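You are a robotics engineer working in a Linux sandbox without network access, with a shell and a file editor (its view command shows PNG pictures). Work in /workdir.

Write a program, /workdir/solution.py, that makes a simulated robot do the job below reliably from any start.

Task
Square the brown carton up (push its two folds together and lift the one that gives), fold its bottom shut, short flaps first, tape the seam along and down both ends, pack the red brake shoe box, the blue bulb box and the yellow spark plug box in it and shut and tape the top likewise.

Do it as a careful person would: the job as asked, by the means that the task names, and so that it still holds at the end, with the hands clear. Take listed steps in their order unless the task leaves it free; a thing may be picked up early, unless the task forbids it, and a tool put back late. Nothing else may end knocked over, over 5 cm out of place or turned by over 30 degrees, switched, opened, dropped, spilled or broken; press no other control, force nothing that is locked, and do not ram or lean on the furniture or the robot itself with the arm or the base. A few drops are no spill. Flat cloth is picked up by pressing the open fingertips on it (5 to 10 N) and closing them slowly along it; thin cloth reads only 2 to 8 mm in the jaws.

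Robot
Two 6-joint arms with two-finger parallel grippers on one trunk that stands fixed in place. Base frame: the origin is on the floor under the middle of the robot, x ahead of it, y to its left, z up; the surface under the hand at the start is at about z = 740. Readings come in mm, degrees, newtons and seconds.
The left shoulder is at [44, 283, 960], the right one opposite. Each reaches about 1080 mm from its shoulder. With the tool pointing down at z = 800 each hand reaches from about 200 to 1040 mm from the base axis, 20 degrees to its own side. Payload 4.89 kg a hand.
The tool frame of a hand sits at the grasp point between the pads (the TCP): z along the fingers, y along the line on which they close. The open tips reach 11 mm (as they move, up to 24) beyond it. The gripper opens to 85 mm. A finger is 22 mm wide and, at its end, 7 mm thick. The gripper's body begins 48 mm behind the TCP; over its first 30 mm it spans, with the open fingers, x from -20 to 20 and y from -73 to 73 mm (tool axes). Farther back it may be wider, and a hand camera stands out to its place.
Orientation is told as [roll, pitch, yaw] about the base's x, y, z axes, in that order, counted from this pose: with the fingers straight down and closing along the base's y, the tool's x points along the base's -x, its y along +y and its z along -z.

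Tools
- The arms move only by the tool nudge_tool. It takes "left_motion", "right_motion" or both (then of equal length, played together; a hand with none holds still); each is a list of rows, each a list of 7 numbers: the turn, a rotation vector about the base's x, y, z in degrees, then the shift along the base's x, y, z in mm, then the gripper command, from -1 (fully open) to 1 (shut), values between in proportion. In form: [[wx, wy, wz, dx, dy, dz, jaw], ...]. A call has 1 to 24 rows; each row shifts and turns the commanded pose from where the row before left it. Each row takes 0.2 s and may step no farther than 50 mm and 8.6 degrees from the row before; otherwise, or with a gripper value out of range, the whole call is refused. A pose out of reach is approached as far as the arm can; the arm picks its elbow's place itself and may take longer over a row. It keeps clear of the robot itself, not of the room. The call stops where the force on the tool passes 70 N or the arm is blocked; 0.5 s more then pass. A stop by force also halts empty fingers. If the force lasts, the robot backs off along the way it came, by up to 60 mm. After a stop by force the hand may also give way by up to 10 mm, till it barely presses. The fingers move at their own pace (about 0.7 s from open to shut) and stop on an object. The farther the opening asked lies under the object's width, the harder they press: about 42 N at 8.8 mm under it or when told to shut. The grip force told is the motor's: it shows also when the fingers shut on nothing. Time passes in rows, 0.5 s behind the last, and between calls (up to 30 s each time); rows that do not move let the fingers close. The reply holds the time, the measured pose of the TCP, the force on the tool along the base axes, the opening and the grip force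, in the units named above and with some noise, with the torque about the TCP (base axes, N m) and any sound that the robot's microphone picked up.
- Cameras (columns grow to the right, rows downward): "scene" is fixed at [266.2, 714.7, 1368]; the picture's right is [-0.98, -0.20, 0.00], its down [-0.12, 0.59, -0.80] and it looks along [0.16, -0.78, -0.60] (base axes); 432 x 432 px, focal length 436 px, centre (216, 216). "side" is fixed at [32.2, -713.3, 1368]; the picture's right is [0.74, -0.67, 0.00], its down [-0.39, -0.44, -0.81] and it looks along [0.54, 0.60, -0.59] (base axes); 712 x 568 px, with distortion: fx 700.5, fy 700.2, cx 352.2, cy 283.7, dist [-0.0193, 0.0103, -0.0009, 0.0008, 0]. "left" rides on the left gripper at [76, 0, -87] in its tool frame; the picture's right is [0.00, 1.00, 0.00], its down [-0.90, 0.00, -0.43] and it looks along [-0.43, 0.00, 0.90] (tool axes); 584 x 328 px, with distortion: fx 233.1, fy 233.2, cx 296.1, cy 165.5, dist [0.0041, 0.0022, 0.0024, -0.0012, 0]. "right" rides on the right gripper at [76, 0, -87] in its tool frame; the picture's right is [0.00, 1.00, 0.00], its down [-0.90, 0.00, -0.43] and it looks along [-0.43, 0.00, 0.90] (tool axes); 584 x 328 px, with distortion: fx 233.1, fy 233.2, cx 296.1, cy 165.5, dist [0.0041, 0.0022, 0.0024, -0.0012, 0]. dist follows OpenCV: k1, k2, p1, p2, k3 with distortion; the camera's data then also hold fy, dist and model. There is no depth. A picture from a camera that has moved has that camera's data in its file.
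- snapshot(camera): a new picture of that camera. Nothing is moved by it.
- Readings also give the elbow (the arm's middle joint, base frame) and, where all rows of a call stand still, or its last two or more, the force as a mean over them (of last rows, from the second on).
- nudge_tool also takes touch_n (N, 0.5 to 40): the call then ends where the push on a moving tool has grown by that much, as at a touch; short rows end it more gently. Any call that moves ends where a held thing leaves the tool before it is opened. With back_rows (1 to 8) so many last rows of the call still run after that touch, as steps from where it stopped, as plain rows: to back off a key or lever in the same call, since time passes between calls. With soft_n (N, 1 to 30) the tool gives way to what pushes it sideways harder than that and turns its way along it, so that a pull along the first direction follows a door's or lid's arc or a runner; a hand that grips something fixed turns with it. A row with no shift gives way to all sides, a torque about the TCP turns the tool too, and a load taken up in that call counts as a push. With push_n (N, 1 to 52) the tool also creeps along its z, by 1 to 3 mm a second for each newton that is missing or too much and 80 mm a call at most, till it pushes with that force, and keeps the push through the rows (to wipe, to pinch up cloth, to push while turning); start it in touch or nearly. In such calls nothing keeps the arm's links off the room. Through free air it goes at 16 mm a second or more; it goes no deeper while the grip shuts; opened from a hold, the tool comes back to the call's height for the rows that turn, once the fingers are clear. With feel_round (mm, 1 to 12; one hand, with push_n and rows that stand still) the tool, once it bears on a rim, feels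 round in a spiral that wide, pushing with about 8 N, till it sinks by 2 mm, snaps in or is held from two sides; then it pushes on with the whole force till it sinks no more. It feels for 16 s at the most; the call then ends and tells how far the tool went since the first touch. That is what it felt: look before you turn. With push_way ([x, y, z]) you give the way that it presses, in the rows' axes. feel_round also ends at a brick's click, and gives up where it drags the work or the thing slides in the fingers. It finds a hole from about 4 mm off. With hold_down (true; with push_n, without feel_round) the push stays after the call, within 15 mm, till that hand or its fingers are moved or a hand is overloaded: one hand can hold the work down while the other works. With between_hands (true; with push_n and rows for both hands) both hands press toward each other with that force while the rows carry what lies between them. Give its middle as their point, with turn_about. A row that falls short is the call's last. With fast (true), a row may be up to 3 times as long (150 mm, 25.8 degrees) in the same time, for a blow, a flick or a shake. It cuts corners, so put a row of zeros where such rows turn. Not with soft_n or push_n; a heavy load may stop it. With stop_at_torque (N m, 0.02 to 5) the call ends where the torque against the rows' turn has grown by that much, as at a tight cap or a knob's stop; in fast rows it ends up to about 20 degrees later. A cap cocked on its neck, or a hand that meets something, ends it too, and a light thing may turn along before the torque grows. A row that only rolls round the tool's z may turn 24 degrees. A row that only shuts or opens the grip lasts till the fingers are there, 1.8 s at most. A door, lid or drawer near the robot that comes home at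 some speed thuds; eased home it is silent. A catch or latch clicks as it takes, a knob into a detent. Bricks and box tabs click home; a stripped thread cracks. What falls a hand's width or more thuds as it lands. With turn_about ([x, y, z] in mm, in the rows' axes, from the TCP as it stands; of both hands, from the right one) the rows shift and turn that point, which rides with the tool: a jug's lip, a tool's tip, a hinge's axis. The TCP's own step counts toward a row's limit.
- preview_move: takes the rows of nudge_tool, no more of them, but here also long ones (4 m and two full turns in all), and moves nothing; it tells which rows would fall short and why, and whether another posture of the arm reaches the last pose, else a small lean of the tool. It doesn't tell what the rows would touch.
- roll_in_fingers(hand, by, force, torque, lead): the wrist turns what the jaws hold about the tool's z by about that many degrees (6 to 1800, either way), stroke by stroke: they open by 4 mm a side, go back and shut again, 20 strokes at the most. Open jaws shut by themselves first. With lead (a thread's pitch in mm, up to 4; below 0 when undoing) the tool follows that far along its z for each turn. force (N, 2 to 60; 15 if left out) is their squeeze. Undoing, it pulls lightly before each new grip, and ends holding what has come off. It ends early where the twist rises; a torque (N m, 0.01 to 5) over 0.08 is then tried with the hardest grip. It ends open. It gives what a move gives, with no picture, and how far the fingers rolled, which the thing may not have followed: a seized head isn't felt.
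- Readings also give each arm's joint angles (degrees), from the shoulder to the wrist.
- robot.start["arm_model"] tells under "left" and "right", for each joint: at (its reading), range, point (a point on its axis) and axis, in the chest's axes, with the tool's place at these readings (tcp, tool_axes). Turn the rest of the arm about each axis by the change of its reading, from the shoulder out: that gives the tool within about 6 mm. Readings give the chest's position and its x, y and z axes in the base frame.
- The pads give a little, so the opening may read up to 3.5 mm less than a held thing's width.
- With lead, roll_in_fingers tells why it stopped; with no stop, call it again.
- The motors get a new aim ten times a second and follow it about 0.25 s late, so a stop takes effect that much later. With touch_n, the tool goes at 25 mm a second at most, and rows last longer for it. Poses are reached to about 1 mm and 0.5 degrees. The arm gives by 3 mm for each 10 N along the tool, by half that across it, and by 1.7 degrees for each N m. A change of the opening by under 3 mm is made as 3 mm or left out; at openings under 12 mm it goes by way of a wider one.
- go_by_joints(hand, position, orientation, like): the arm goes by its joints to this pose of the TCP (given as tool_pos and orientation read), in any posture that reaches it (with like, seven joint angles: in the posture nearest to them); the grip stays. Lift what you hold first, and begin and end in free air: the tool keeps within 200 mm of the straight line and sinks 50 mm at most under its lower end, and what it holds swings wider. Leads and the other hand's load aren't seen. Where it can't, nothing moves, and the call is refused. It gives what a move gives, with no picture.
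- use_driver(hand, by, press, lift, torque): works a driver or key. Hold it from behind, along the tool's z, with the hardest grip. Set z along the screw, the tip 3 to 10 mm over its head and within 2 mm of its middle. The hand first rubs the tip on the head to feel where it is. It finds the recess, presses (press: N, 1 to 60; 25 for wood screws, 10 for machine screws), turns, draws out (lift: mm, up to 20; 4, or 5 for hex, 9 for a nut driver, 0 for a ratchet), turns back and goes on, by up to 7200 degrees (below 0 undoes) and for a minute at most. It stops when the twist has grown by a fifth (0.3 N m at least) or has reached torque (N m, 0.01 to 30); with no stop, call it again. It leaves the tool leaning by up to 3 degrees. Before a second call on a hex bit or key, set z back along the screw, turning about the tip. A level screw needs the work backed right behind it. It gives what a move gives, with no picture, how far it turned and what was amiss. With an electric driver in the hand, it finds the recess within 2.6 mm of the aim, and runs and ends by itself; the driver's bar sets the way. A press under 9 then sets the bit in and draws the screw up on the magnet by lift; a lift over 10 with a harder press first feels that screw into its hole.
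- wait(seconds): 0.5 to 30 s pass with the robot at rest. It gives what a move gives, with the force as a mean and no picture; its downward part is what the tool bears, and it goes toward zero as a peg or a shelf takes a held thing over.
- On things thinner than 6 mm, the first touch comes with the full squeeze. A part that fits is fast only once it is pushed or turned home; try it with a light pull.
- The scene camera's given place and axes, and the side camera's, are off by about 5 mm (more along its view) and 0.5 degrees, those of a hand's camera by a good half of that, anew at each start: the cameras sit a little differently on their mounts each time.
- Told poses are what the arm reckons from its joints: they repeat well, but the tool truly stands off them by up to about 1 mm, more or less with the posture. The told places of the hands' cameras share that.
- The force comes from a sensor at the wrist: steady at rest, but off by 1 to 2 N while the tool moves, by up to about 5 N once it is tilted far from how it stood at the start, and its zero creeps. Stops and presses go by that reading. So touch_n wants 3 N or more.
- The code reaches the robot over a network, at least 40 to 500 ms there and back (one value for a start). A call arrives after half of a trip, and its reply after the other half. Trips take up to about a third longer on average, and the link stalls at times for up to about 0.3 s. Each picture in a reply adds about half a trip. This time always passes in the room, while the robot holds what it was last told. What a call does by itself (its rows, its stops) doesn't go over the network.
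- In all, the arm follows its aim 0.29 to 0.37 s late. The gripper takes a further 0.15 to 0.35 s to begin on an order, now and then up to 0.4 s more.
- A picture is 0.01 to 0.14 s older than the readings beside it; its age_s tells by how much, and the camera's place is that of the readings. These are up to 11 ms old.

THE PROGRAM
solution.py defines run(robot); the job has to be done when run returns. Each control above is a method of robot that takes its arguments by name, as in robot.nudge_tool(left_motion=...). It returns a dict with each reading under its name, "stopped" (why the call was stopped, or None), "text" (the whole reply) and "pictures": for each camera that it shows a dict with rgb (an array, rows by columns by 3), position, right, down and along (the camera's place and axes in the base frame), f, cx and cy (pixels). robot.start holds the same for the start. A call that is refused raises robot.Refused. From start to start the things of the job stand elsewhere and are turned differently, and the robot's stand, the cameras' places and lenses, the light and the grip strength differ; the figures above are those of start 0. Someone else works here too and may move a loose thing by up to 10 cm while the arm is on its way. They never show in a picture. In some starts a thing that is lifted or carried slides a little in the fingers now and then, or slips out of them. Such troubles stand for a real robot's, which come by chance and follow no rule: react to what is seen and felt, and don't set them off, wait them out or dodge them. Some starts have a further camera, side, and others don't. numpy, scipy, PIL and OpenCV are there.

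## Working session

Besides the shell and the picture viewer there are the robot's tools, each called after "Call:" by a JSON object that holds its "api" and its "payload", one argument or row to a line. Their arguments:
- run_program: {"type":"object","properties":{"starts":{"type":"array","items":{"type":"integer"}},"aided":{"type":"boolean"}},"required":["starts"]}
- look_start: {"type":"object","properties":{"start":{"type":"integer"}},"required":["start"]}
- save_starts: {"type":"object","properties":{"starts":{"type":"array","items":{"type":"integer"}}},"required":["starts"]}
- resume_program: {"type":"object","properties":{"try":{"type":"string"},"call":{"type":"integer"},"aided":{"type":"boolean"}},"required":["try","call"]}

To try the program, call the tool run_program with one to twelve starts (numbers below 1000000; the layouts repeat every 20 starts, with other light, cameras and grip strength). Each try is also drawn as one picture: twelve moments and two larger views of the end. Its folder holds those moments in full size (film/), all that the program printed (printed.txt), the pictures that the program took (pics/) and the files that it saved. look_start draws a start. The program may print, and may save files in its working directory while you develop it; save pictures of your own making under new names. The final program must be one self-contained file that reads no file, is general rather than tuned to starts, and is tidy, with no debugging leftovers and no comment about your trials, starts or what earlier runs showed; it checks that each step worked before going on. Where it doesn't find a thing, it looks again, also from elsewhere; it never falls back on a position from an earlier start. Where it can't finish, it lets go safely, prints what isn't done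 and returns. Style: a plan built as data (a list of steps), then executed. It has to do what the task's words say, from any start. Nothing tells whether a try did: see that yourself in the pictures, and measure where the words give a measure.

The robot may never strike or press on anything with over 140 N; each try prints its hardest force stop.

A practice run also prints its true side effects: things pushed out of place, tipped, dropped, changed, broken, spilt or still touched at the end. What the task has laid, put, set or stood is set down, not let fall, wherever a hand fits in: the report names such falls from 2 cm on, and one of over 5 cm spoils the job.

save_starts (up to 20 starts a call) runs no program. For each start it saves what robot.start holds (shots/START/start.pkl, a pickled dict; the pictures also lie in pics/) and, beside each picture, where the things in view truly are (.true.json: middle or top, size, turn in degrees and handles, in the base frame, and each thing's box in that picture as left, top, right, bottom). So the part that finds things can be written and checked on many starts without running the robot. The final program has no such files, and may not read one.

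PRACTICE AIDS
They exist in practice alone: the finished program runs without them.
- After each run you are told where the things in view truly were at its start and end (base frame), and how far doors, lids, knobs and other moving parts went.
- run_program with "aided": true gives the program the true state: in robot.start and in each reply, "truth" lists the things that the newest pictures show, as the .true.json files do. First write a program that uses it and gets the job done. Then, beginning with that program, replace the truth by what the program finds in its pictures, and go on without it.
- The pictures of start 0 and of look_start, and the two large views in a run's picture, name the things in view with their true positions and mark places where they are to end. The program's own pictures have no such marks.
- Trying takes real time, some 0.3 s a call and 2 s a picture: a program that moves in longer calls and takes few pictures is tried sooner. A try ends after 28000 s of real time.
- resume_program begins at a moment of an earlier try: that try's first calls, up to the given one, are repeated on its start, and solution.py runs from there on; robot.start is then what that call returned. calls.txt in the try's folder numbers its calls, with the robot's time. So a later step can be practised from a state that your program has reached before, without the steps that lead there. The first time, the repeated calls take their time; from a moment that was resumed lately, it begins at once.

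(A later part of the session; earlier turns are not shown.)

View /tmp/m.png

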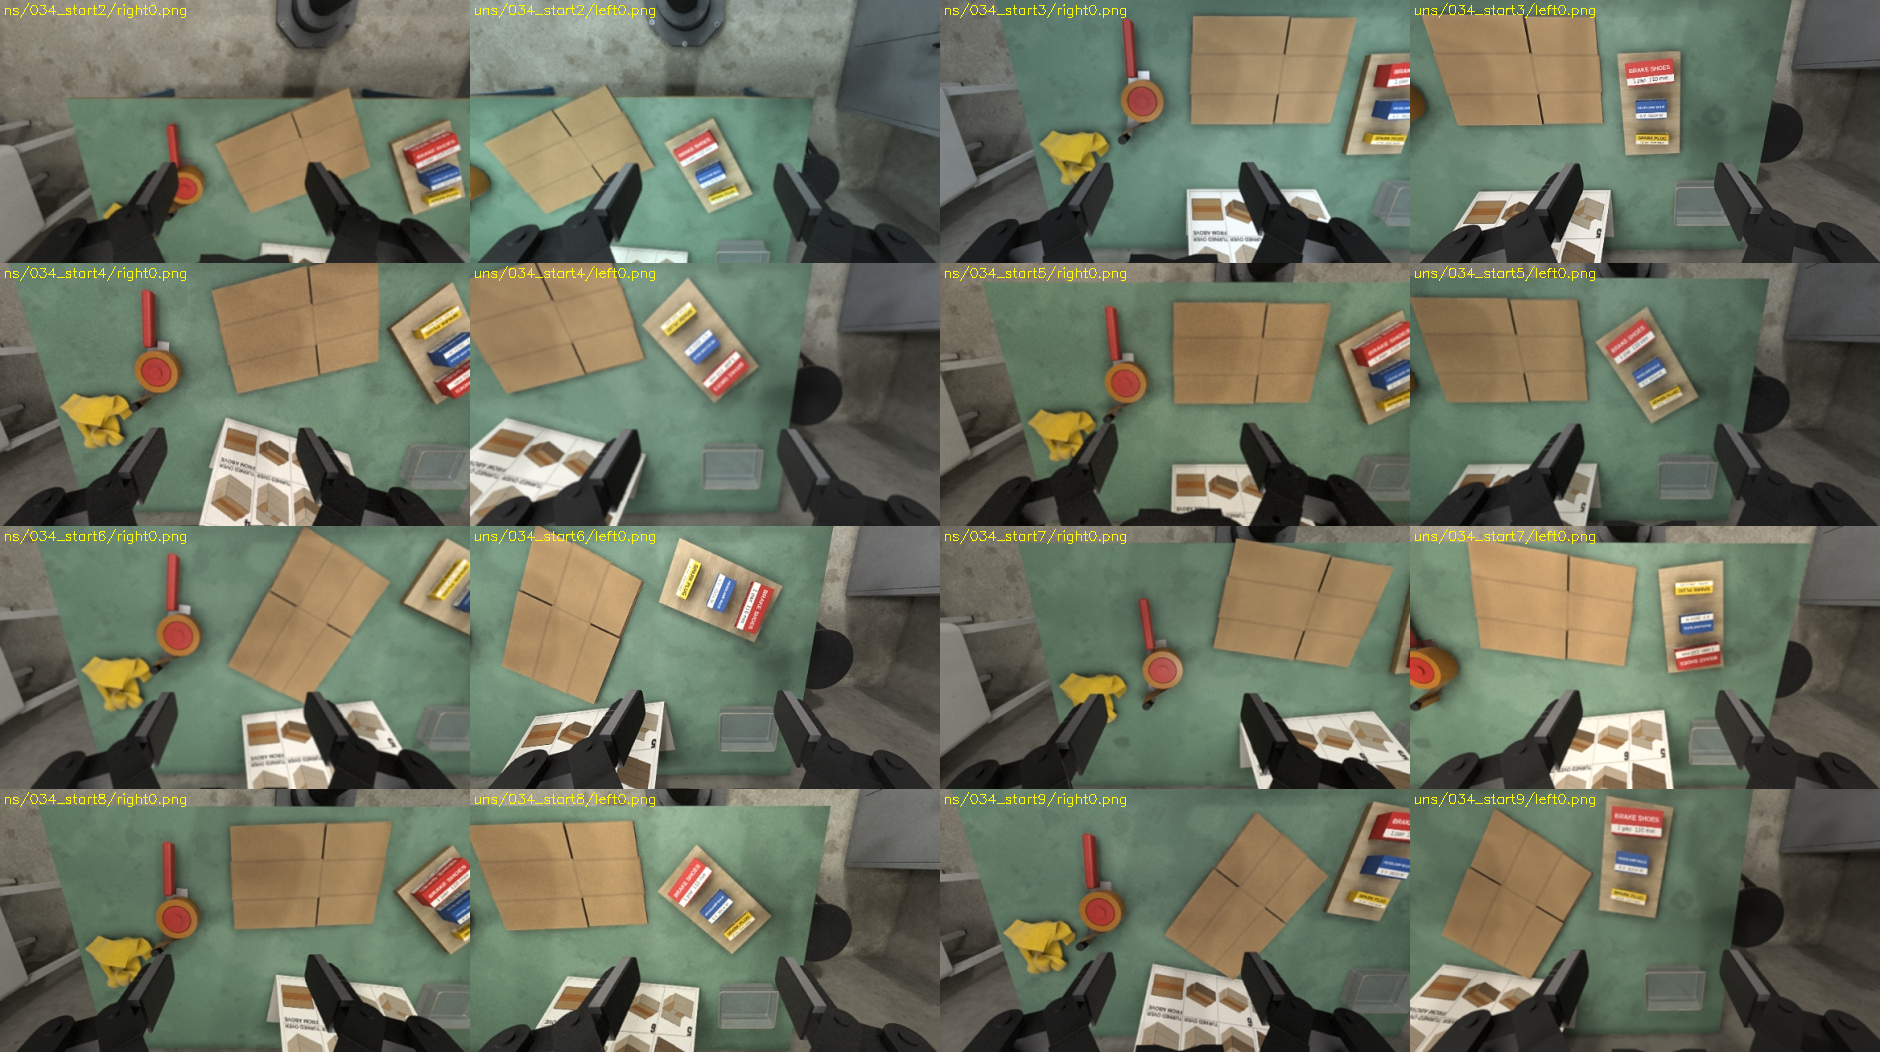

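Call:
{"api": "run_program", "payload": {
  "starts": [10,11,12,13,14,15,16,17,18,19],
  "aided": true
}}

```text
start 10: the program ran to its end; ended at 10 s after 10 calls; force stops 0; side effects: none; picture: runs/035_start10/film.png
truly, at the start (base frame, mm): brown carton middle [410.0, -176.0, 742.0], turned -98.0 degrees; red brake shoe box middle [413.0, 58.0, 776.0], turned -143.0 degrees; brown carton inside top [366.0, -170.0, 828.0], turned -98.0 degrees; blue bulb box middle [364.0, 133.0, 780.0], turned -147.0 degrees; yellow spark plug box middle [318.0, 204.0, 771.0], turned -150.0 degrees; carton leaflet middle [810.0, -202.0, 873.0], turned -78.0 degrees; spares board middle [364.0, 133.0, 749.0], turned -147.0 degrees; brown carton back top flap middle [479.0, -358.0, 752.0], turned to 0.0 degrees (shut 90.0, open 0.0); brown carton right top flap middle [470.0, -392.0, 745.0], turned to -0.0 degrees (shut 90.0, open 0.0); water tub middle [766.0, 200.0, 767.0], turned -90.0 degrees; brown carton front top flap middle [503.0, -190.0, 742.0], turned to 0.0 degrees (shut 90.0, open 0.0); brown carton left top flap middle [505.0, -154.0, 749.0], turned to 0.0 degrees (shut 90.0, open 0.0); brown carton left wall middle [416.0, -141.0, 749.0], turned to 2.0 degrees (shut 90.0, open 0.0); brown carton back wall middle [386.0, -344.0, 752.0], turned to 178.0 degrees (shut 90.0, open 0.0); brown carton right wall middle [381.0, -379.0, 745.0], turned to 2.0 degrees (shut 90.0, open 0.0); brown carton left bottom flap middle [327.0, -128.0, 749.0], turned to 0.0 degrees (shut 90.0, open 0.0)
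truly, at the end (base frame, mm): brown carton middle [410.0, -176.0, 742.0], turned -98.0 degrees; red brake shoe box middle [413.0, 58.0, 776.0], turned -143.0 degrees; brown carton inside top [366.0, -170.0, 828.0], turned -98.0 degrees; blue bulb box middle [364.0, 133.0, 780.0], turned -147.0 degrees; yellow spark plug box middle [318.0, 204.0, 771.0], turned -150.0 degrees; spares board middle [364.0, 133.0, 749.0], turned -147.0 degrees; brown carton left bottom flap middle [327.0, -128.0, 749.0], turned to 0.0 degrees (shut 90.0, open 0.0); brown carton left wall middle [416.0, -141.0, 749.0], turned to 2.0 degrees (shut 90.0, open 0.0); brown carton left top flap middle [505.0, -154.0, 749.0], turned to 0.0 degrees (shut 90.0, open 0.0); brown carton front bottom flap middle [318.0, -162.0, 742.0], turned to 0.0 degrees (shut 90.0, open 0.0)
truly, parts that move: brown carton back top flap turns from 90 (shut) to 0 (open) degrees: 0 at the start, 0 to 0 on the way, 0 at the end; brown carton right top flap turns from 90 (shut) to 0 (open) degrees: -0 at the start, -0 to -0 on the way, -0 at the end; brown carton front top flap turns from 90 (shut) to 0 (open) degrees: 0 at the start, 0 to 0 on the way, 0 at the end; brown carton left top flap turns from 90 (shut) to 0 (open) degrees: 0 at the start, 0 to 0 on the way, 0 at the end; brown carton left wall turns from 90 (shut) to 0 (open) degrees: 2 at the start, 2 to 2 on the way, 2 at the end; brown carton back wall turns from 90 (shut) to 0 (open) degrees: 178 at the start, 178 to 178 on the way, 178 at the end; brown carton right wall turns from 90 (shut) to 0 (open) degrees: 2 at the start, 2 to 2 on the way, 2 at the end; brown carton left bottom flap turns from 90 (shut) to 0 (open) degrees: 0 at the start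, 0 to 0 on the way, 0 at the end

start 11: the program ran to its end; ended at 12 s after 12 calls; force stops 0; side effects: none; picture: runs/035_start11/film.png
truly, at the start (base frame, mm): brown carton middle [381.0, -140.0, 742.0], turned -92.0 degrees; red brake shoe box middle [464.0, 116.0, 776.0], turned -87.0 degrees; brown carton inside top [337.0, -139.0, 828.0], turned -92.0 degrees; blue bulb box middle [374.0, 116.0, 780.0], turned -91.0 degrees; yellow spark plug box middle [289.0, 117.0, 771.0], turned -94.0 degrees; carton leaflet middle [767.0, -201.0, 873.0], turned -99.0 degrees; spares board middle [374.0, 116.0, 749.0], turned -91.0 degrees; brown carton back top flap middle [470.0, -313.0, 752.0], turned to 0.0 degrees (shut 90.0, open 0.0); brown carton right top flap middle [465.0, -348.0, 745.0], turned to -0.0 degrees (shut 90.0, open 0.0); brown carton left top flap middle [472.0, -108.0, 749.0], turned to 0.0 degrees (shut 90.0, open 0.0); red tape gun middle [389.0, -544.0, 769.0], turned -1.0 degrees; water tub middle [766.0, 300.0, 767.0], turned -90.0 degrees; brown carton left wall middle [382.0, -105.0, 749.0], turned to 2.0 degrees (shut 90.0, open 0.0); brown carton front top flap middle [475.0, -143.0, 742.0], turned to 0.0 degrees (shut 90.0, open 0.0)
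truly, at the end (base frame, mm): brown carton middle [381.0, -140.0, 742.0], turned -92.0 degrees; red brake shoe box middle [464.0, 116.0, 776.0], turned -87.0 degrees; brown carton inside top [337.0, -139.0, 828.0], turned -92.0 degrees; blue bulb box middle [374.0, 116.0, 780.0], turned -91.0 degrees; yellow spark plug box middle [289.0, 117.0, 771.0], turned -94.0 degrees; red tape gun middle [389.0, -544.0, 769.0], turned -1.0 degrees; spares board middle [374.0, 116.0, 749.0], turned -91.0 degrees; brown carton right top flap middle [465.0, -348.0, 745.0], turned to -0.0 degrees (shut 90.0, open 0.0); brown carton right wall middle [375.0, -345.0, 745.0], turned to 2.0 degrees (shut 90.0, open 0.0); brown carton back top flap middle [470.0, -313.0, 752.0], turned to 0.0 degrees (shut 90.0, open 0.0); brown carton back wall middle [376.0, -310.0, 752.0], turned to 178.0 degrees (shut 90.0, open 0.0); brown carton right bottom flap middle [285.0, -342.0, 745.0], turned to -0.0 degrees (shut 90.0, open 0.0); brown carton left wall middle [382.0, -105.0, 749.0], turned to 2.0 degrees (shut 90.0, open 0.0); yellow duster middle [609.0, -743.0, 762.0], its own corners [[668.0, -720.0, 745.0], [715.0, -784.0, 757.0], [559.0, -685.0, 783.0], [604.0, -653.0, 741.0]], 20% lying open; brown carton left top flap middle [472.0, -108.0, 749.0], turned to 0.0 degrees (shut 90.0, open 0.0); brown carton back bottom flap middle [282.0, -307.0, 752.0], turned to 0.0 degrees (shut 90.0, open 0.0)
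truly, parts that move: brown carton back top flap turns from 90 (shut) to 0 (open) degrees: 0 at the start, 0 to 0 on the way, 0 at the end; brown carton right top flap turns from 90 (shut) to 0 (open) degrees: -0 at the start, -0 to -0 on the way, -0 at the end; brown carton left top flap turns from 90 (shut) to 0 (open) degrees: 0 at the start, 0 to 0 on the way, 0 at the end; brown carton left wall turns from 90 (shut) to 0 (open) degrees: 2 at the start, 2 to 2 on the way, 2 at the end; brown carton front top flap turns from 90 (shut) to 0 (open) degrees: 0 at the start, 0 to 0 on the way, 0 at the end; brown carton right wall turns from 90 (shut) to 0 (open) degrees: 2 at the start, 2 to 2 on the way, 2 at the end; brown carton back wall turns from 90 (shut) to 0 (open) degrees: 178 at the start, 178 to 178 on the way, 178 at the end; brown carton right bottom flap turns from 90 (shut) to 0 (open) degrees: -0 at the start, -0 to -0 on the way, -0 at the end

start 12: the program ran to its end; ended at 15 s after 12 calls; force stops 0; side effects: none; picture: runs/035_start12/film.png
truly, at the start (base frame, mm): brown carton middle [472.0, -182.0, 742.0], turned -88.0 degrees; red brake shoe box middle [370.0, 128.0, 776.0], turned 127.0 degrees; brown carton inside top [428.0, -184.0, 828.0], turned -88.0 degrees; blue bulb box middle [445.0, 178.0, 780.0], turned 124.0 degrees; yellow spark plug box middle [516.0, 225.0, 771.0], turned 121.0 degrees; spares board middle [445.0, 178.0, 749.0], turned 124.0 degrees; brown carton back top flap middle [572.0, -349.0, 752.0], turned to 0.0 degrees (shut 90.0, open 0.0); brown carton back wall middle [479.0, -352.0, 752.0], turned to 178.0 degrees (shut 90.0, open 0.0); brown carton back bottom flap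 middle [385.0, -355.0, 752.0], turned to 0.0 degrees (shut 90.0, open 0.0); brown carton front top flap middle [566.0, -179.0, 742.0], turned to 0.0 degrees (shut 90.0, open 0.0); brown carton left top flap middle [561.0, -144.0, 749.0], turned to 0.0 degrees (shut 90.0, open 0.0); brown carton left wall middle [471.0, -147.0, 749.0], turned to 2.0 degrees (shut 90.0, open 0.0); brown carton front bottom flap middle [379.0, -186.0, 742.0], turned to 0.0 degrees (shut 90.0, open 0.0); brown carton left bottom flap middle [381.0, -150.0, 749.0], turned to 0.0 degrees (shut 90.0, open 0.0); water tub middle [816.0, 250.0, 767.0], turned -90.0 degrees; red tape gun middle [461.0, -590.0, 769.0], turned 0.0 degrees
truly, at the end (base frame, mm): brown carton middle [472.0, -182.0, 742.0], turned -88.0 degrees; red brake shoe box middle [370.0, 128.0, 776.0], turned 127.0 degrees; brown carton inside top [428.0, -184.0, 828.0], turned -88.0 degrees; blue bulb box middle [445.0, 178.0, 780.0], turned 124.0 degrees; yellow spark plug box middle [516.0, 225.0, 771.0], turned 121.0 degrees; red tape gun middle [461.0, -590.0, 769.0], turned 0.0 degrees; spares board middle [445.0, 178.0, 749.0], turned 124.0 degrees; brown carton right wall middle [480.0, -387.0, 745.0], turned to 2.0 degrees (shut 90.0, open 0.0); brown carton right top flap middle [570.0, -384.0, 745.0], turned to -0.0 degrees (shut 90.0, open 0.0); brown carton right bottom flap middle [390.0, -390.0, 745.0], turned to -0.0 degrees (shut 90.0, open 0.0); brown carton back wall middle [479.0, -352.0, 752.0], turned to 178.0 degrees (shut 90.0, open 0.0); yellow duster middle [659.0, -793.0, 762.0], its own corners [[718.0, -770.0, 745.0], [765.0, -834.0, 757.0], [609.0, -735.0, 783.0], [654.0, -703.0, 741.0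]], 20% lying open; brown carton back top flap middle [572.0, -349.0, 752.0], turned to 0.0 degrees (shut 90.0, open 0.0); brown carton back bottom flap middle [385.0, -355.0, 752.0], turned to 0.0 degrees (shut 90.0, open 0.0); brown carton left wall middle [471.0, -147.0, 749.0], turned to 2.0 degrees (shut 90.0, open 0.0); brown carton left top flap middle [561.0, -144.0, 749.0], turned to 0.0 degrees (shut 90.0, open 0.0)
truly, parts that move: brown carton back top flap turns from 90 (shut) to 0 (open) degrees: 0 at the start, 0 to 0 on the way, 0 at the end; brown carton back wall turns from 90 (shut) to 0 (open) degrees: 178 at the start, 178 to 178 on the way, 178 at the end; brown carton back bottom flap turns from 90 (shut) to 0 (open) degrees: 0 at the start, 0 to 0 on the way, 0 at the end; brown carton front top flap turns from 90 (shut) to 0 (open) degrees: 0 at the start, 0 to 0 on the way, 0 at the end; brown carton left top flap turns from 90 (shut) to 0 (open) degrees: 0 at the start, 0 to 0 on the way, 0 at the end; brown carton left wall turns from 90 (shut) to 0 (open) degrees: 2 at the start, 2 to 2 on the way, 2 at the end; brown carton front bottom flap turns from 90 (shut) to 0 (open) degrees: 0 at the start, 0 to 0 on the way, 0 at the end; brown carton left bottom flap turns from 90 (shut) to 0 (open) degrees: 0 at the start, 0 to 0 on the way, 0 at the end

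start 13: the program ran to its end; ended at 13 s after 12 calls; force stops 0; side effects: none; picture: runs/035_start13/film.png
truly, at the start (base frame, mm): brown carton middle [345.0, -159.0, 742.0], turned -63.0 degrees; red brake shoe box middle [434.0, 261.0, 776.0], turned -32.0 degrees; brown carton inside top [306.0, -179.0, 828.0], turned -63.0 degrees; blue bulb box middle [381.0, 188.0, 780.0], turned -36.0 degrees; yellow spark plug box middle [331.0, 119.0, 771.0], turned -39.0 degrees; brown carton back top flap middle [506.0, -267.0, 752.0], turned to 0.0 degrees (shut 90.0, open 0.0); brown carton back wall middle [423.0, -310.0, 752.0], turned to 178.0 degrees (shut 90.0, open 0.0); brown carton right top flap middle [519.0, -300.0, 745.0], turned to -0.0 degrees (shut 90.0, open 0.0); brown carton right wall middle [439.0, -342.0, 745.0], turned to 2.0 degrees (shut 90.0, open 0.0); spares board middle [381.0, 188.0, 749.0], turned -36.0 degrees; brown carton back bottom flap middle [339.0, -353.0, 752.0], turned to 0.0 degrees (shut 90.0, open 0.0); brown carton right bottom flap middle [359.0, -382.0, 745.0], turned to -0.0 degrees (shut 90.0, open 0.0); brown carton front top flap middle [429.0, -116.0, 742.0], turned to 0.0 degrees (shut 90.0, open 0.0); brown carton left top flap middle [409.0, -87.0, 749.0], turned to 0.0 degrees (shut 90.0, open 0.0); brown carton left wall middle [329.0, -128.0, 749.0], turned to 2.0 degrees (shut 90.0, open 0.0); water tub middle [766.0, 300.0, 767.0], turned -90.0 degrees
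truly, at the end (base frame, mm): brown carton middle [345.0, -159.0, 742.0], turned -63.0 degrees; red brake shoe box middle [434.0, 261.0, 776.0], turned -32.0 degrees; brown carton inside top [306.0, -179.0, 828.0], turned -63.0 degrees; blue bulb box middle [381.0, 188.0, 780.0], turned -36.0 degrees; yellow spark plug box middle [331.0, 119.0, 771.0], turned -39.0 degrees; red tape gun middle [464.0, -560.0, 769.0], turned 2.0 degrees; spares board middle [381.0, 188.0, 749.0], turned -36.0 degrees; yellow duster middle [609.0, -743.0, 762.0], its own corners [[668.0, -720.0, 745.0], [715.0, -784.0, 757.0], [559.0, -685.0, 783.0], [604.0, -653.0, 741.0]], 20% lying open; brown carton right bottom flap middle [359.0, -382.0, 745.0], turned to -0.0 degrees (shut 90.0, open 0.0); brown carton right wall middle [439.0, -342.0, 745.0], turned to 2.0 degrees (shut 90.0, open 0.0); brown carton back bottom flap middle [339.0, -353.0, 752.0], turned to 0.0 degrees (shut 90.0, open 0.0); brown carton back wall middle [423.0, -310.0, 752.0], turned to 178.0 degrees (shut 90.0, open 0.0); brown carton right top flap middle [519.0, -300.0, 745.0], turned to -0.0 degrees (shut 90.0, open 0.0); brown carton back top flap middle [506.0, -267.0, 752.0], turned to 0.0 degrees (shut 90.0, open 0.0); brown carton left top flap middle [409.0, -87.0, 749.0], turned to 0.0 degrees (shut 90.0, open 0.0); brown carton front top flap middle [429.0, -116.0, 742.0], turned to 0.0 degrees (shut 90.0, open 0.0)
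truly, parts that move: brown carton back top flap turns from 90 (shut) to 0 (open) degrees: 0 at the start, 0 to 0 on the way, 0 at the end; brown carton back wall turns from 90 (shut) to 0 (open) degrees: 178 at the start, 178 to 178 on the way, 178 at the end; brown carton right top flap turns from 90 (shut) to 0 (open) degrees: -0 at the start, -0 to -0 on the way, -0 at the end; brown carton right wall turns from 90 (shut) to 0 (open) degrees: 2 at the start, 2 to 2 on the way, 2 at the end; brown carton back bottom flap turns from 90 (shut) to 0 (open) degrees: 0 at the start, 0 to 0 on the way, 0 at the end; brown carton right bottom flap turns from 90 (shut) to 0 (open) degrees: -0 at the start, -0 to -0 on the way, -0 at the end; brown carton front top flap turns from 90 (shut) to 0 (open) degrees: 0 at the start, 0 to 0 on the way, 0 at the end; brown carton left top flap turns from 90 (shut) to 0 (open) degrees: 0 at the start, 0 to 0 on the way, 0 at the end

start 14: the program ran to its end; ended at 15 s after 12 calls; force stops 0; side effects: none; picture: runs/035_start14/film.png
truly, at the start (base frame, mm): brown carton middle [433.0, -199.0, 742.0], turned -92.0 degrees; red brake shoe box middle [424.0, 138.0, 776.0], turned 115.0 degrees; brown carton inside top [388.0, -197.0, 828.0], turned -92.0 degrees; blue bulb box middle [508.0, 170.0, 780.0], turned 111.0 degrees; yellow spark plug box middle [587.0, 201.0, 771.0], turned 108.0 degrees; spares board middle [508.0, 170.0, 749.0], turned 111.0 degrees; brown carton back top flap middle [520.0, -372.0, 752.0], turned to 0.0 degrees (shut 90.0, open 0.0); brown carton right top flap middle [515.0, -407.0, 745.0], turned to -0.0 degrees (shut 90.0, open 0.0); brown carton back wall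 middle [426.0, -368.0, 752.0], turned to 178.0 degrees (shut 90.0, open 0.0); brown carton right wall middle [425.0, -404.0, 745.0], turned to 2.0 degrees (shut 90.0, open 0.0); brown carton front top flap middle [526.0, -202.0, 742.0], turned to 0.0 degrees (shut 90.0, open 0.0); brown carton left top flap middle [524.0, -167.0, 749.0], turned to 0.0 degrees (shut 90.0, open 0.0); water tub middle [816.0, 250.0, 767.0], turned -90.0 degrees; brown carton left wall middle [434.0, -163.0, 749.0], turned to 2.0 degrees (shut 90.0, open 0.0); brown carton back bottom flap middle [333.0, -365.0, 752.0], turned to 0.0 degrees (shut 90.0, open 0.0); brown carton right bottom flap middle [335.0, -400.0, 745.0], turned to -0.0 degrees (shut 90.0, open 0.0)
truly, at the end (base frame, mm): brown carton middle [433.0, -199.0, 742.0], turned -92.0 degrees; red brake shoe box middle [424.0, 138.0, 776.0], turned 115.0 degrees; brown carton inside top [388.0, -197.0, 828.0], turned -92.0 degrees; blue bulb box middle [508.0, 170.0, 780.0], turned 111.0 degrees; yellow spark plug box middle [587.0, 201.0, 771.0], turned 108.0 degrees; red tape gun middle [440.0, -592.0, 769.0], turned 8.0 degrees; spares board middle [508.0, 170.0, 749.0], turned 111.0 degrees; brown carton right top flap middle [515.0, -407.0, 745.0], turned to -0.0 degrees (shut 90.0, open 0.0); brown carton right wall middle [425.0, -404.0, 745.0], turned to 2.0 degrees (shut 90.0, open 0.0); brown carton back top flap middle [520.0, -372.0, 752.0], turned to 0.0 degrees (shut 90.0, open 0.0); brown carton back wall middle [426.0, -368.0, 752.0], turned to 178.0 degrees (shut 90.0, open 0.0); brown carton right bottom flap middle [335.0, -400.0, 745.0], turned to -0.0 degrees (shut 90.0, open 0.0); brown carton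 back bottom flap middle [333.0, -365.0, 752.0], turned to 0.0 degrees (shut 90.0, open 0.0); yellow duster middle [659.0, -793.0, 762.0], its own corners [[718.0, -770.0, 745.0], [765.0, -834.0, 757.0], [609.0, -735.0, 783.0], [654.0, -703.0, 741.0]], 20% lying open; water tub middle [816.0, 250.0, 767.0], turned -90.0 degrees; brown carton left top flap middle [524.0, -167.0, 749.0], turned to 0.0 degrees (shut 90.0, open 0.0)
truly, parts that move: brown carton back top flap turns from 90 (shut) to 0 (open) degrees: 0 at the start, 0 to 0 on the way, 0 at the end; brown carton right top flap turns from 90 (shut) to 0 (open) degrees: -0 at the start, -0 to -0 on the way, -0 at the end; brown carton back wall turns from 90 (shut) to 0 (open) degrees: 178 at the start, 178 to 178 on the way, 178 at the end; brown carton right wall turns from 90 (shut) to 0 (open) degrees: 2 at the start, 2 to 2 on the way, 2 at the end; brown carton front top flap turns from 90 (shut) to 0 (open) degrees: 0 at the start, 0 to 0 on the way, 0 at the end; brown carton left top flap turns from 90 (shut) to 0 (open) degrees: 0 at the start, 0 to 0 on the way, 0 at the end; brown carton left wall turns from 90 (shut) to 0 (open) degrees: 2 at the start, 2 to 2 on the way, 2 at the end; brown carton back bottom flap turns from 90 (shut) to 0 (open) degrees: 0 at the start, 0 to 0 on the way, 0 at the end

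start 15: the program ran to its end; ended at 14 s after 12 calls; force stops 0; side effects: none; picture: runs/035_start15/film.png
truly, at the start (base frame, mm): brown carton middle [495.0, -230.0, 742.0], turned -86.0 degrees; red brake shoe box middle [525.0, 62.0, 776.0], turned -170.0 degrees; brown carton inside top [451.0, -233.0, 828.0], turned -86.0 degrees; blue bulb box middle [515.0, 152.0, 780.0], turned -174.0 degrees; yellow spark plug box middle [506.0, 236.0, 771.0], turned -177.0 degrees; spares board middle [515.0, 152.0, 749.0], turned -174.0 degrees; brown carton back wall middle [508.0, -399.0, 752.0], turned to 178.0 degrees (shut 90.0, open 0.0); brown carton back bottom flap middle [414.0, -406.0, 752.0], turned to 0.0 degrees (shut 90.0, open 0.0); brown carton right wall middle [511.0, -435.0, 745.0], turned to 2.0 degrees (shut 90.0, open 0.0); brown carton back top flap middle [602.0, -392.0, 752.0], turned to 0.0 degrees (shut 90.0, open 0.0); brown carton right bottom flap middle [421.0, -441.0, 745.0], turned to -0.0 degrees (shut 90.0, open 0.0); brown carton right top flap middle [600.0, -428.0, 745.0], turned to -0.0 degrees (shut 90.0, open 0.0); water tub middle [816.0, 250.0, 767.0], turned -90.0 degrees; brown carton left wall middle [493.0, -195.0, 749.0], turned to 2.0 degrees (shut 90.0, open 0.0); brown carton front bottom flap middle [402.0, -237.0, 742.0], turned to 0.0 degrees (shut 90.0, open 0.0); brown carton front top flap middle [589.0, -223.0, 742.0], turned to 0.0 degrees (shut 90.0, open 0.0)
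truly, at the end (base frame, mm): brown carton middle [495.0, -230.0, 742.0], turned -86.0 degrees; red brake shoe box middle [525.0, 62.0, 776.0], turned -170.0 degrees; brown carton inside top [451.0, -233.0, 828.0], turned -86.0 degrees; blue bulb box middle [515.0, 152.0, 780.0], turned -174.0 degrees; yellow spark plug box middle [506.0, 236.0, 771.0], turned -177.0 degrees; red tape gun middle [436.0, -623.0, 769.0], turned 5.0 degrees; spares board middle [515.0, 152.0, 749.0], turned -174.0 degrees; brown carton right bottom flap middle [421.0, -441.0, 745.0], turned to -0.0 degrees (shut 90.0, open 0.0); brown carton right wall middle [511.0, -435.0, 745.0], turned to 2.0 degrees (shut 90.0, open 0.0); brown carton back bottom flap middle [414.0, -406.0, 752.0], turned to 0.0 degrees (shut 90.0, open 0.0); brown carton back wall middle [508.0, -399.0, 752.0], turned to 178.0 degrees (shut 90.0, open 0.0); brown carton right top flap middle [600.0, -428.0, 745.0], turned to -0.0 degrees (shut 90.0, open 0.0); yellow duster middle [659.0, -793.0, 762.0], its own corners [[719.0, -770.0, 745.0], [765.0, -834.0, 757.0], [609.0, -734.0, 783.0], [655.0, -703.0, 741.0]], 20% lying open; brown carton back top flap middle [602.0, -392.0, 752.0], turned to 0.0 degrees (shut 90.0, open 0.0); water tub middle [816.0, 250.0, 767.0], turned -90.0 degrees; brown carton left top flap middle [582.0, -188.0, 749.0], turned to 0.0 degrees (shut 90.0, open 0.0)
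truly, parts that move: brown carton back wall turns from 90 (shut) to 0 (open) degrees: 178 at the start, 178 to 178 on the way, 178 at the end; brown carton back bottom flap turns from 90 (shut) to 0 (open) degrees: 0 at the start, 0 to 0 on the way, 0 at the end; brown carton right wall turns from 90 (shut) to 0 (open) degrees: 2 at the start, 2 to 2 on the way, 2 at the end; brown carton back top flap turns from 90 (shut) to 0 (open) degrees: 0 at the start, 0 to 0 on the way, 0 at the end; brown carton right bottom flap turns from 90 (shut) to 0 (open) degrees: -0 at the start, -0 to -0 on the way, -0 at the end; brown carton right top flap turns from 90 (shut) to 0 (open) degrees: -0 at the start, -0 to -0 on the way, -0 at the end; brown carton left wall turns from 90 (shut) to 0 (open) degrees: 2 at the start, 2 to 2 on the way, 2 at the end; brown carton front bottom flap turns from 90 (shut) to 0 (open) degrees: 0 at the start, 0 to 0 on the way, 0 at the end

start 16: the program ran to its end; ended at 14 s after 12 calls; force stops 0; side effects: none; picture: runs/035_start16/film.png
truly, at the start (base frame, mm): brown carton middle [421.0, -77.0, 742.0], turned 4.0 degrees; red brake shoe box middle [537.0, 354.0, 776.0], turned -9.0 degrees; brown carton inside top [424.0, -121.0, 828.0], turned 4.0 degrees; blue bulb box middle [518.0, 266.0, 780.0], turned -12.0 degrees; yellow spark plug box middle [500.0, 183.0, 771.0], turned -16.0 degrees; spares board middle [518.0, 266.0, 749.0], turned -12.0 degrees; brown carton back bottom flap middle [597.0, -159.0, 752.0], turned to 0.0 degrees (shut 90.0, open 0.0); brown carton right bottom flap middle [632.0, -153.0, 745.0], turned to -0.0 degrees (shut 90.0, open 0.0); carton leaflet middle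 [844.0, -237.0, 873.0], turned -101.0 degrees; brown carton back wall middle [591.0, -65.0, 752.0], turned to 178.0 degrees (shut 90.0, open 0.0); brown carton back top flap middle [584.0, 28.0, 752.0], turned to 0.0 degrees (shut 90.0, open 0.0); brown carton front bottom flap middle [427.0, -170.0, 742.0], turned to 0.0 degrees (shut 90.0, open 0.0); brown carton right top flap middle [620.0, 27.0, 745.0], turned to -0.0 degrees (shut 90.0, open 0.0); brown carton left bottom flap middle [392.0, -169.0, 749.0], turned to 0.0 degrees (shut 90.0, open 0.0); brown carton front top flap middle [415.0, 17.0, 742.0], turned to 0.0 degrees (shut 90.0, open 0.0); water tub middle [816.0, 350.0, 767.0], turned -90.0 degrees
truly, at the end (base frame, mm): brown carton middle [421.0, -77.0, 742.0], turned 4.0 degrees; red brake shoe box middle [537.0, 354.0, 776.0], turned -9.0 degrees; brown carton inside top [424.0, -121.0, 828.0], turned 4.0 degrees; blue bulb box middle [518.0, 266.0, 780.0], turned -12.0 degrees; yellow spark plug box middle [500.0, 183.0, 771.0], turned -16.0 degrees; red tape gun middle [427.0, -499.0, 769.0], turned -4.0 degrees; spares board middle [518.0, 266.0, 749.0], turned -12.0 degrees; yellow duster middle [659.0, -693.0, 762.0], its own corners [[718.0, -670.0, 745.0], [765.0, -734.0, 757.0], [609.0, -635.0, 783.0], [654.0, -603.0, 741.0]], 20% lying open; brown carton back top flap middle [584.0, 28.0, 752.0], turned to 0.0 degrees (shut 90.0, open 0.0); brown carton right top flap middle [620.0, 27.0, 745.0], turned to -0.0 degrees (shut 90.0, open 0.0); water tub middle [816.0, 350.0, 767.0], turned -90.0 degrees; brown carton front top flap middle [415.0, 17.0, 742.0], turned to 0.0 degrees (shut 90.0, open 0.0); brown carton left top flap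 middle [380.0, 11.0, 749.0], turned to 0.0 degrees (shut 90.0, open 0.0); brown carton front bottom flap middle [427.0, -170.0, 742.0], turned to 0.0 degrees (shut 90.0, open 0.0); brown carton left bottom flap middle [392.0, -169.0, 749.0], turned to 0.0 degrees (shut 90.0, open 0.0); brown carton back wall middle [591.0, -65.0, 752.0], turned to 178.0 degrees (shut 90.0, open 0.0)
truly, parts that move: brown carton back bottom flap turns from 90 (shut) to 0 (open) degrees: 0 at the start, 0 to 0 on the way, 0 at the end; brown carton right bottom flap turns from 90 (shut) to 0 (open) degrees: -0 at the start, -0 to -0 on the way, -0 at the end; brown carton back wall turns from 90 (shut) to 0 (open) degrees: 178 at the start, 178 to 178 on the way, 178 at the end; brown carton back top flap turns from 90 (shut) to 0 (open) degrees: 0 at the start, 0 to 0 on the way, 0 at the end; brown carton front bottom flap turns from 90 (shut) to 0 (open) degrees: 0 at the start, 0 to 0 on the way, 0 at the end; brown carton right top flap turns from 90 (shut) to 0 (open) degrees: -0 at the start, -0 to -0 on the way, -0 at the end; brown carton left bottom flap turns from 90 (shut) to 0 (open) degrees: 0 at the start, 0 to 0 on the way, 0 at the end; brown carton front top flap turns from 90 (shut) to 0 (open) degrees: 0 at the start, 0 to 0 on the way, 0 at the end

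start 17: the program ran to its end; ended at 15 s after 12 calls; force stops 0; side effects: none; picture: runs/035_start17/film.png
truly, at the start (base frame, mm): brown carton middle [355.0, -119.0, 742.0], turned -89.0 degrees; red brake shoe box middle [442.0, 284.0, 776.0], turned -25.0 degrees; brown carton inside top [310.0, -120.0, 828.0], turned -89.0 degrees; blue bulb box middle [398.0, 206.0, 780.0], turned -29.0 degrees; yellow spark plug box middle [357.0, 131.0, 771.0], turned -32.0 degrees; carton leaflet middle [787.0, -106.0, 873.0], turned -71.0 degrees; water tub middle [766.0, 300.0, 767.0], turned -90.0 degrees; brown carton back top flap middle [453.0, -286.0, 752.0], turned to 0.0 degrees (shut 90.0, open 0.0); brown carton front top flap middle [449.0, -116.0, 742.0], turned to 0.0 degrees (shut 90.0, open 0.0); spares board middle [398.0, 206.0, 749.0], turned -29.0 degrees; brown carton left top flap middle [444.0, -81.0, 749.0], turned to 0.0 degrees (shut 90.0, open 0.0); brown carton back wall middle [359.0, -288.0, 752.0], turned to 178.0 degrees (shut 90.0, open 0.0)
truly, at the end (base frame, mm): brown carton middle [355.0, -119.0, 742.0], turned -89.0 degrees; red brake shoe box middle [442.0, 284.0, 776.0], turned -25.0 degrees; brown carton inside top [310.0, -120.0, 828.0], turned -89.0 degrees; blue bulb box middle [398.0, 206.0, 780.0], turned -29.0 degrees; yellow spark plug box middle [357.0, 131.0, 771.0], turned -32.0 degrees; red tape gun middle [373.0, -560.0, 769.0], turned -1.0 degrees; spares board middle [398.0, 206.0, 749.0], turned -29.0 degrees; brown carton right wall middle [360.0, -324.0, 745.0], turned to 2.0 degrees (shut 90.0, open 0.0); brown carton right top flap middle [450.0, -321.0, 745.0], turned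 to -0.0 degrees (shut 90.0, open 0.0); yellow duster middle [609.0, -743.0, 762.0], its own corners [[668.0, -720.0, 745.0], [715.0, -784.0, 757.0], [559.0, -685.0, 783.0], [604.0, -653.0, 741.0]], 20% lying open; brown carton back wall middle [359.0, -288.0, 752.0], turned to 178.0 degrees (shut 90.0, open 0.0); brown carton right bottom flap middle [270.0, -326.0, 745.0], turned to -0.0 degrees (shut 90.0, open 0.0); brown carton back top flap middle [453.0, -286.0, 752.0], turned to 0.0 degrees (shut 90.0, open 0.0); brown carton back bottom flap middle [265.0, -291.0, 752.0], turned to 0.0 degrees (shut 90.0, open 0.0); brown carton left top flap middle [444.0, -81.0, 749.0], turned to 0.0 degrees (shut 90.0, open 0.0); brown carton left wall middle [354.0, -84.0, 749.0], turned to 2.0 degrees (shut 90.0, open 0.0)
truly, parts that move: brown carton back top flap turns from 90 (shut) to 0 (open) degrees: 0 at the start, 0 to 0 on the way, 0 at the end; brown carton front top flap turns from 90 (shut) to 0 (open) degrees: 0 at the start, 0 to 0 on the way, 0 at the end; brown carton left top flap turns from 90 (shut) to 0 (open) degrees: 0 at the start, 0 to 0 on the way, 0 at the end; brown carton back wall turns from 90 (shut) to 0 (open) degrees: 178 at the start, 178 to 178 on the way, 178 at the end; brown carton back bottom flap turns from 90 (shut) to 0 (open) degrees: 0 at the start, 0 to 0 on the way, 0 at the end; brown carton right wall turns from 90 (shut) to 0 (open) degrees: 2 at the start, 2 to 2 on the way, 2 at the end; brown carton right top flap turns from 90 (shut) to 0 (open) degrees: -0 at the start, -0 to -0 on the way, -0 at the end; brown carton right bottom flap turns from 90 (shut) to 0 (open) degrees: -0 at the start, -0 to -0 on the way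, -0 at the end

start 18: the program ran to its end; ended at 11 s after 12 calls; force stops 0; side effects: none; picture: runs/035_start18/film.png
truly, at the start (base frame, mm): brown carton middle [381.0, -183.0, 742.0], turned -68.0 degrees; red brake shoe box middle [383.0, 214.0, 776.0], turned 0.0 degrees; brown carton inside top [339.0, -200.0, 828.0], turned -68.0 degrees; blue bulb box middle [378.0, 124.0, 780.0], turned -3.0 degrees; yellow spark plug box middle [373.0, 39.0, 771.0], turned -7.0 degrees; spares board middle [378.0, 124.0, 749.0], turned -3.0 degrees; brown carton back wall middle [445.0, -341.0, 752.0], turned to 178.0 degrees (shut 90.0, open 0.0); brown carton back top flap middle [532.0, -305.0, 752.0], turned to 0.0 degrees (shut 90.0, open 0.0); brown carton back bottom flap middle [358.0, -376.0, 752.0], turned to 0.0 degrees (shut 90.0, open 0.0); brown carton front top flap middle [468.0, -148.0, 742.0], turned to 0.0 degrees (shut 90.0, open 0.0); brown carton left wall middle [368.0, -151.0, 749.0], turned to 2.0 degrees (shut 90.0, open 0.0); red tape gun middle [446.0, -603.0, 769.0], turned -4.0 degrees; water tub middle [816.0, 250.0, 767.0], turned -90.0 degrees; brown carton left top flap middle [451.0, -117.0, 749.0], turned to 0.0 degrees (shut 90.0, open 0.0); brown carton front bottom flap middle [294.0, -218.0, 742.0], turned to 0.0 degrees (shut 90.0, open 0.0); brown carton left bottom flap middle [284.0, -184.0, 749.0], turned to 0.0 degrees (shut 90.0, open 0.0)
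truly, at the end (base frame, mm): brown carton middle [381.0, -183.0, 742.0], turned -68.0 degrees; red brake shoe box middle [383.0, 214.0, 776.0], turned 0.0 degrees; brown carton inside top [339.0, -200.0, 828.0], turned -68.0 degrees; blue bulb box middle [378.0, 124.0, 780.0], turned -3.0 degrees; yellow spark plug box middle [373.0, 39.0, 771.0], turned -7.0 degrees; red tape gun middle [446.0, -603.0, 769.0], turned -4.0 degrees; spares board middle [378.0, 124.0, 749.0], turned -3.0 degrees; brown carton right bottom flap middle [374.0, -407.0, 745.0], turned to -0.0 degrees (shut 90.0, open 0.0); brown carton right wall middle [458.0, -373.0, 745.0], turned to 2.0 degrees (shut 90.0, open 0.0); yellow duster middle [659.0, -793.0, 762.0], its own corners [[719.0, -770.0, 745.0], [765.0, -834.0, 757.0], [609.0, -734.0, 783.0], [655.0, -703.0, 741.0]], 20% lying open; brown carton back bottom flap middle [358.0, -376.0, 752.0], turned to 0.0 degrees (shut 90.0, open 0.0); brown carton back wall middle [445.0, -341.0, 752.0], turned to 178.0 degrees (shut 90.0, open 0.0); brown carton left top flap middle [451.0, -117.0, 749.0], turned to 0.0 degrees (shut 90.0, open 0.0); brown carton right top flap middle [541.0, -339.0, 745.0], turned to -0.0 degrees (shut 90.0, open 0.0); brown carton left wall middle [368.0, -151.0, 749.0], turned to 2.0 degrees (shut 90.0, open 0.0); brown carton back top flap middle [532.0, -305.0, 752.0], turned to 0.0 degrees (shut 90.0, open 0.0)
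truly, parts that move: brown carton back wall turns from 90 (shut) to 0 (open) degrees: 178 at the start, 178 to 178 on the way, 178 at the end; brown carton back top flap turns from 90 (shut) to 0 (open) degrees: 0 at the start, 0 to 0 on the way, 0 at the end; brown carton back bottom flap turns from 90 (shut) to 0 (open) degrees: 0 at the start, 0 to 0 on the way, 0 at the end; brown carton front top flap turns from 90 (shut) to 0 (open) degrees: 0 at the start, 0 to 0 on the way, 0 at the end; brown carton left wall turns from 90 (shut) to 0 (open) degrees: 2 at the start, 2 to 2 on the way, 2 at the end; brown carton left top flap turns from 90 (shut) to 0 (open) degrees: 0 at the start, 0 to 0 on the way, 0 at the end; brown carton front bottom flap turns from 90 (shut) to 0 (open) degrees: 0 at the start, 0 to 0 on the way, 0 at the end; brown carton left bottom flap turns from 90 (shut) to 0 (open) degrees: 0 at the start, 0 to 0 on the way, 0 at the end

start 19: the program ran to its end; ended at 17 s after 12 calls; force stops 0; side effects: none; picture: runs/035_start19/film.png
truly, at the start (base frame, mm): red brake shoe box middle [386.0, 264.0, 776.0], turned 21.0 degrees; brown carton inside top [327.0, -134.0, 828.0], turned -81.0 degrees; blue bulb box middle [412.0, 178.0, 780.0], turned 17.0 degrees; yellow spark plug box middle [437.0, 97.0, 771.0], turned 14.0 degrees; carton leaflet middle [827.0, -228.0, 873.0], turned -103.0 degrees; brown carton back top flap middle [490.0, -280.0, 752.0], turned to 0.0 degrees (shut 90.0, open 0.0); brown carton right top flap middle [492.0, -316.0, 745.0], turned to -0.0 degrees (shut 90.0, open 0.0); brown carton back wall middle [397.0, -295.0, 752.0], turned to 178.0 degrees (shut 90.0, open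 0.0); brown carton right wall middle [403.0, -330.0, 745.0], turned to 2.0 degrees (shut 90.0, open 0.0); water tub middle [816.0, 250.0, 767.0], turned -90.0 degrees; brown carton front top flap middle [464.0, -113.0, 742.0], turned to 0.0 degrees (shut 90.0, open 0.0); red tape gun middle [484.0, -594.0, 769.0], turned 7.0 degrees; spares board middle [412.0, 178.0, 749.0], turned 17.0 degrees; brown carton left top flap middle [454.0, -79.0, 749.0], turned to 0.0 degrees (shut 90.0, open 0.0); brown carton right bottom flap middle [314.0, -344.0, 745.0], turned to -0.0 degrees (shut 90.0, open 0.0); brown carton back bottom flap middle [305.0, -310.0, 752.0], turned to 0.0 degrees (shut 90.0, open 0.0)
truly, at the end (base frame, mm): brown carton middle [371.0, -127.0, 742.0], turned -81.0 degrees; red brake shoe box middle [386.0, 264.0, 776.0], turned 21.0 degrees; brown carton inside top [327.0, -134.0, 828.0], turned -81.0 degrees; blue bulb box middle [412.0, 178.0, 780.0], turned 17.0 degrees; yellow spark plug box middle [437.0, 97.0, 771.0], turned 14.0 degrees; red tape gun middle [484.0, -594.0, 769.0], turned 7.0 degrees; spares board middle [412.0, 178.0, 749.0], turned 17.0 degrees; yellow duster middle [659.0, -793.0, 762.0], its own corners [[719.0, -770.0, 745.0], [765.0, -834.0, 757.0], [609.0, -734.0, 783.0], [655.0, -703.0, 741.0]], 20% lying open; brown carton right top flap middle [492.0, -316.0, 745.0], turned to -0.0 degrees (shut 90.0, open 0.0); brown carton right wall middle [403.0, -330.0, 745.0], turned to 2.0 degrees (shut 90.0, open 0.0); brown carton left top flap middle [454.0, -79.0, 749.0], turned to 0.0 degrees (shut 90.0, open 0.0); brown carton back top flap middle [490.0, -280.0, 752.0], turned to 0.0 degrees (shut 90.0, open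 0.0); brown carton left wall middle [366.0, -93.0, 749.0], turned to 2.0 degrees (shut 90.0, open 0.0); brown carton back wall middle [397.0, -295.0, 752.0], turned to 178.0 degrees (shut 90.0, open 0.0); brown carton right bottom flap middle [314.0, -344.0, 745.0], turned to -0.0 degrees (shut 90.0, open 0.0); brown carton front top flap middle [464.0, -113.0, 742.0], turned to 0.0 degrees (shut 90.0, open 0.0)
truly, parts that move: brown carton back top flap turns from 90 (shut) to 0 (open) degrees: 0 at the start, 0 to 0 on the way, 0 at the end; brown carton right top flap turns from 90 (shut) to 0 (open) degrees: -0 at the start, -0 to -0 on the way, -0 at the end; brown carton back wall turns from 90 (shut) to 0 (open) degrees: 178 at the start, 178 to 178 on the way, 178 at the end; brown carton right wall turns from 90 (shut) to 0 (open) degrees: 2 at the start, 2 to 2 on the way, 2 at the end; brown carton front top flap turns from 90 (shut) to 0 (open) degrees: 0 at the start, 0 to 0 on the way, 0 at the end; brown carton left top flap turns from 90 (shut) to 0 (open) degrees: 0 at the start, 0 to 0 on the way, 0 at the end; brown carton right bottom flap turns from 90 (shut) to 0 (open) degrees: -0 at the start, -0 to -0 on the way, -0 at the end; brown carton back bottom flap turns from 90 (shut) to 0 (open) degrees: 0 at the start, 0 to 0 on the way, 0 at the end
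```

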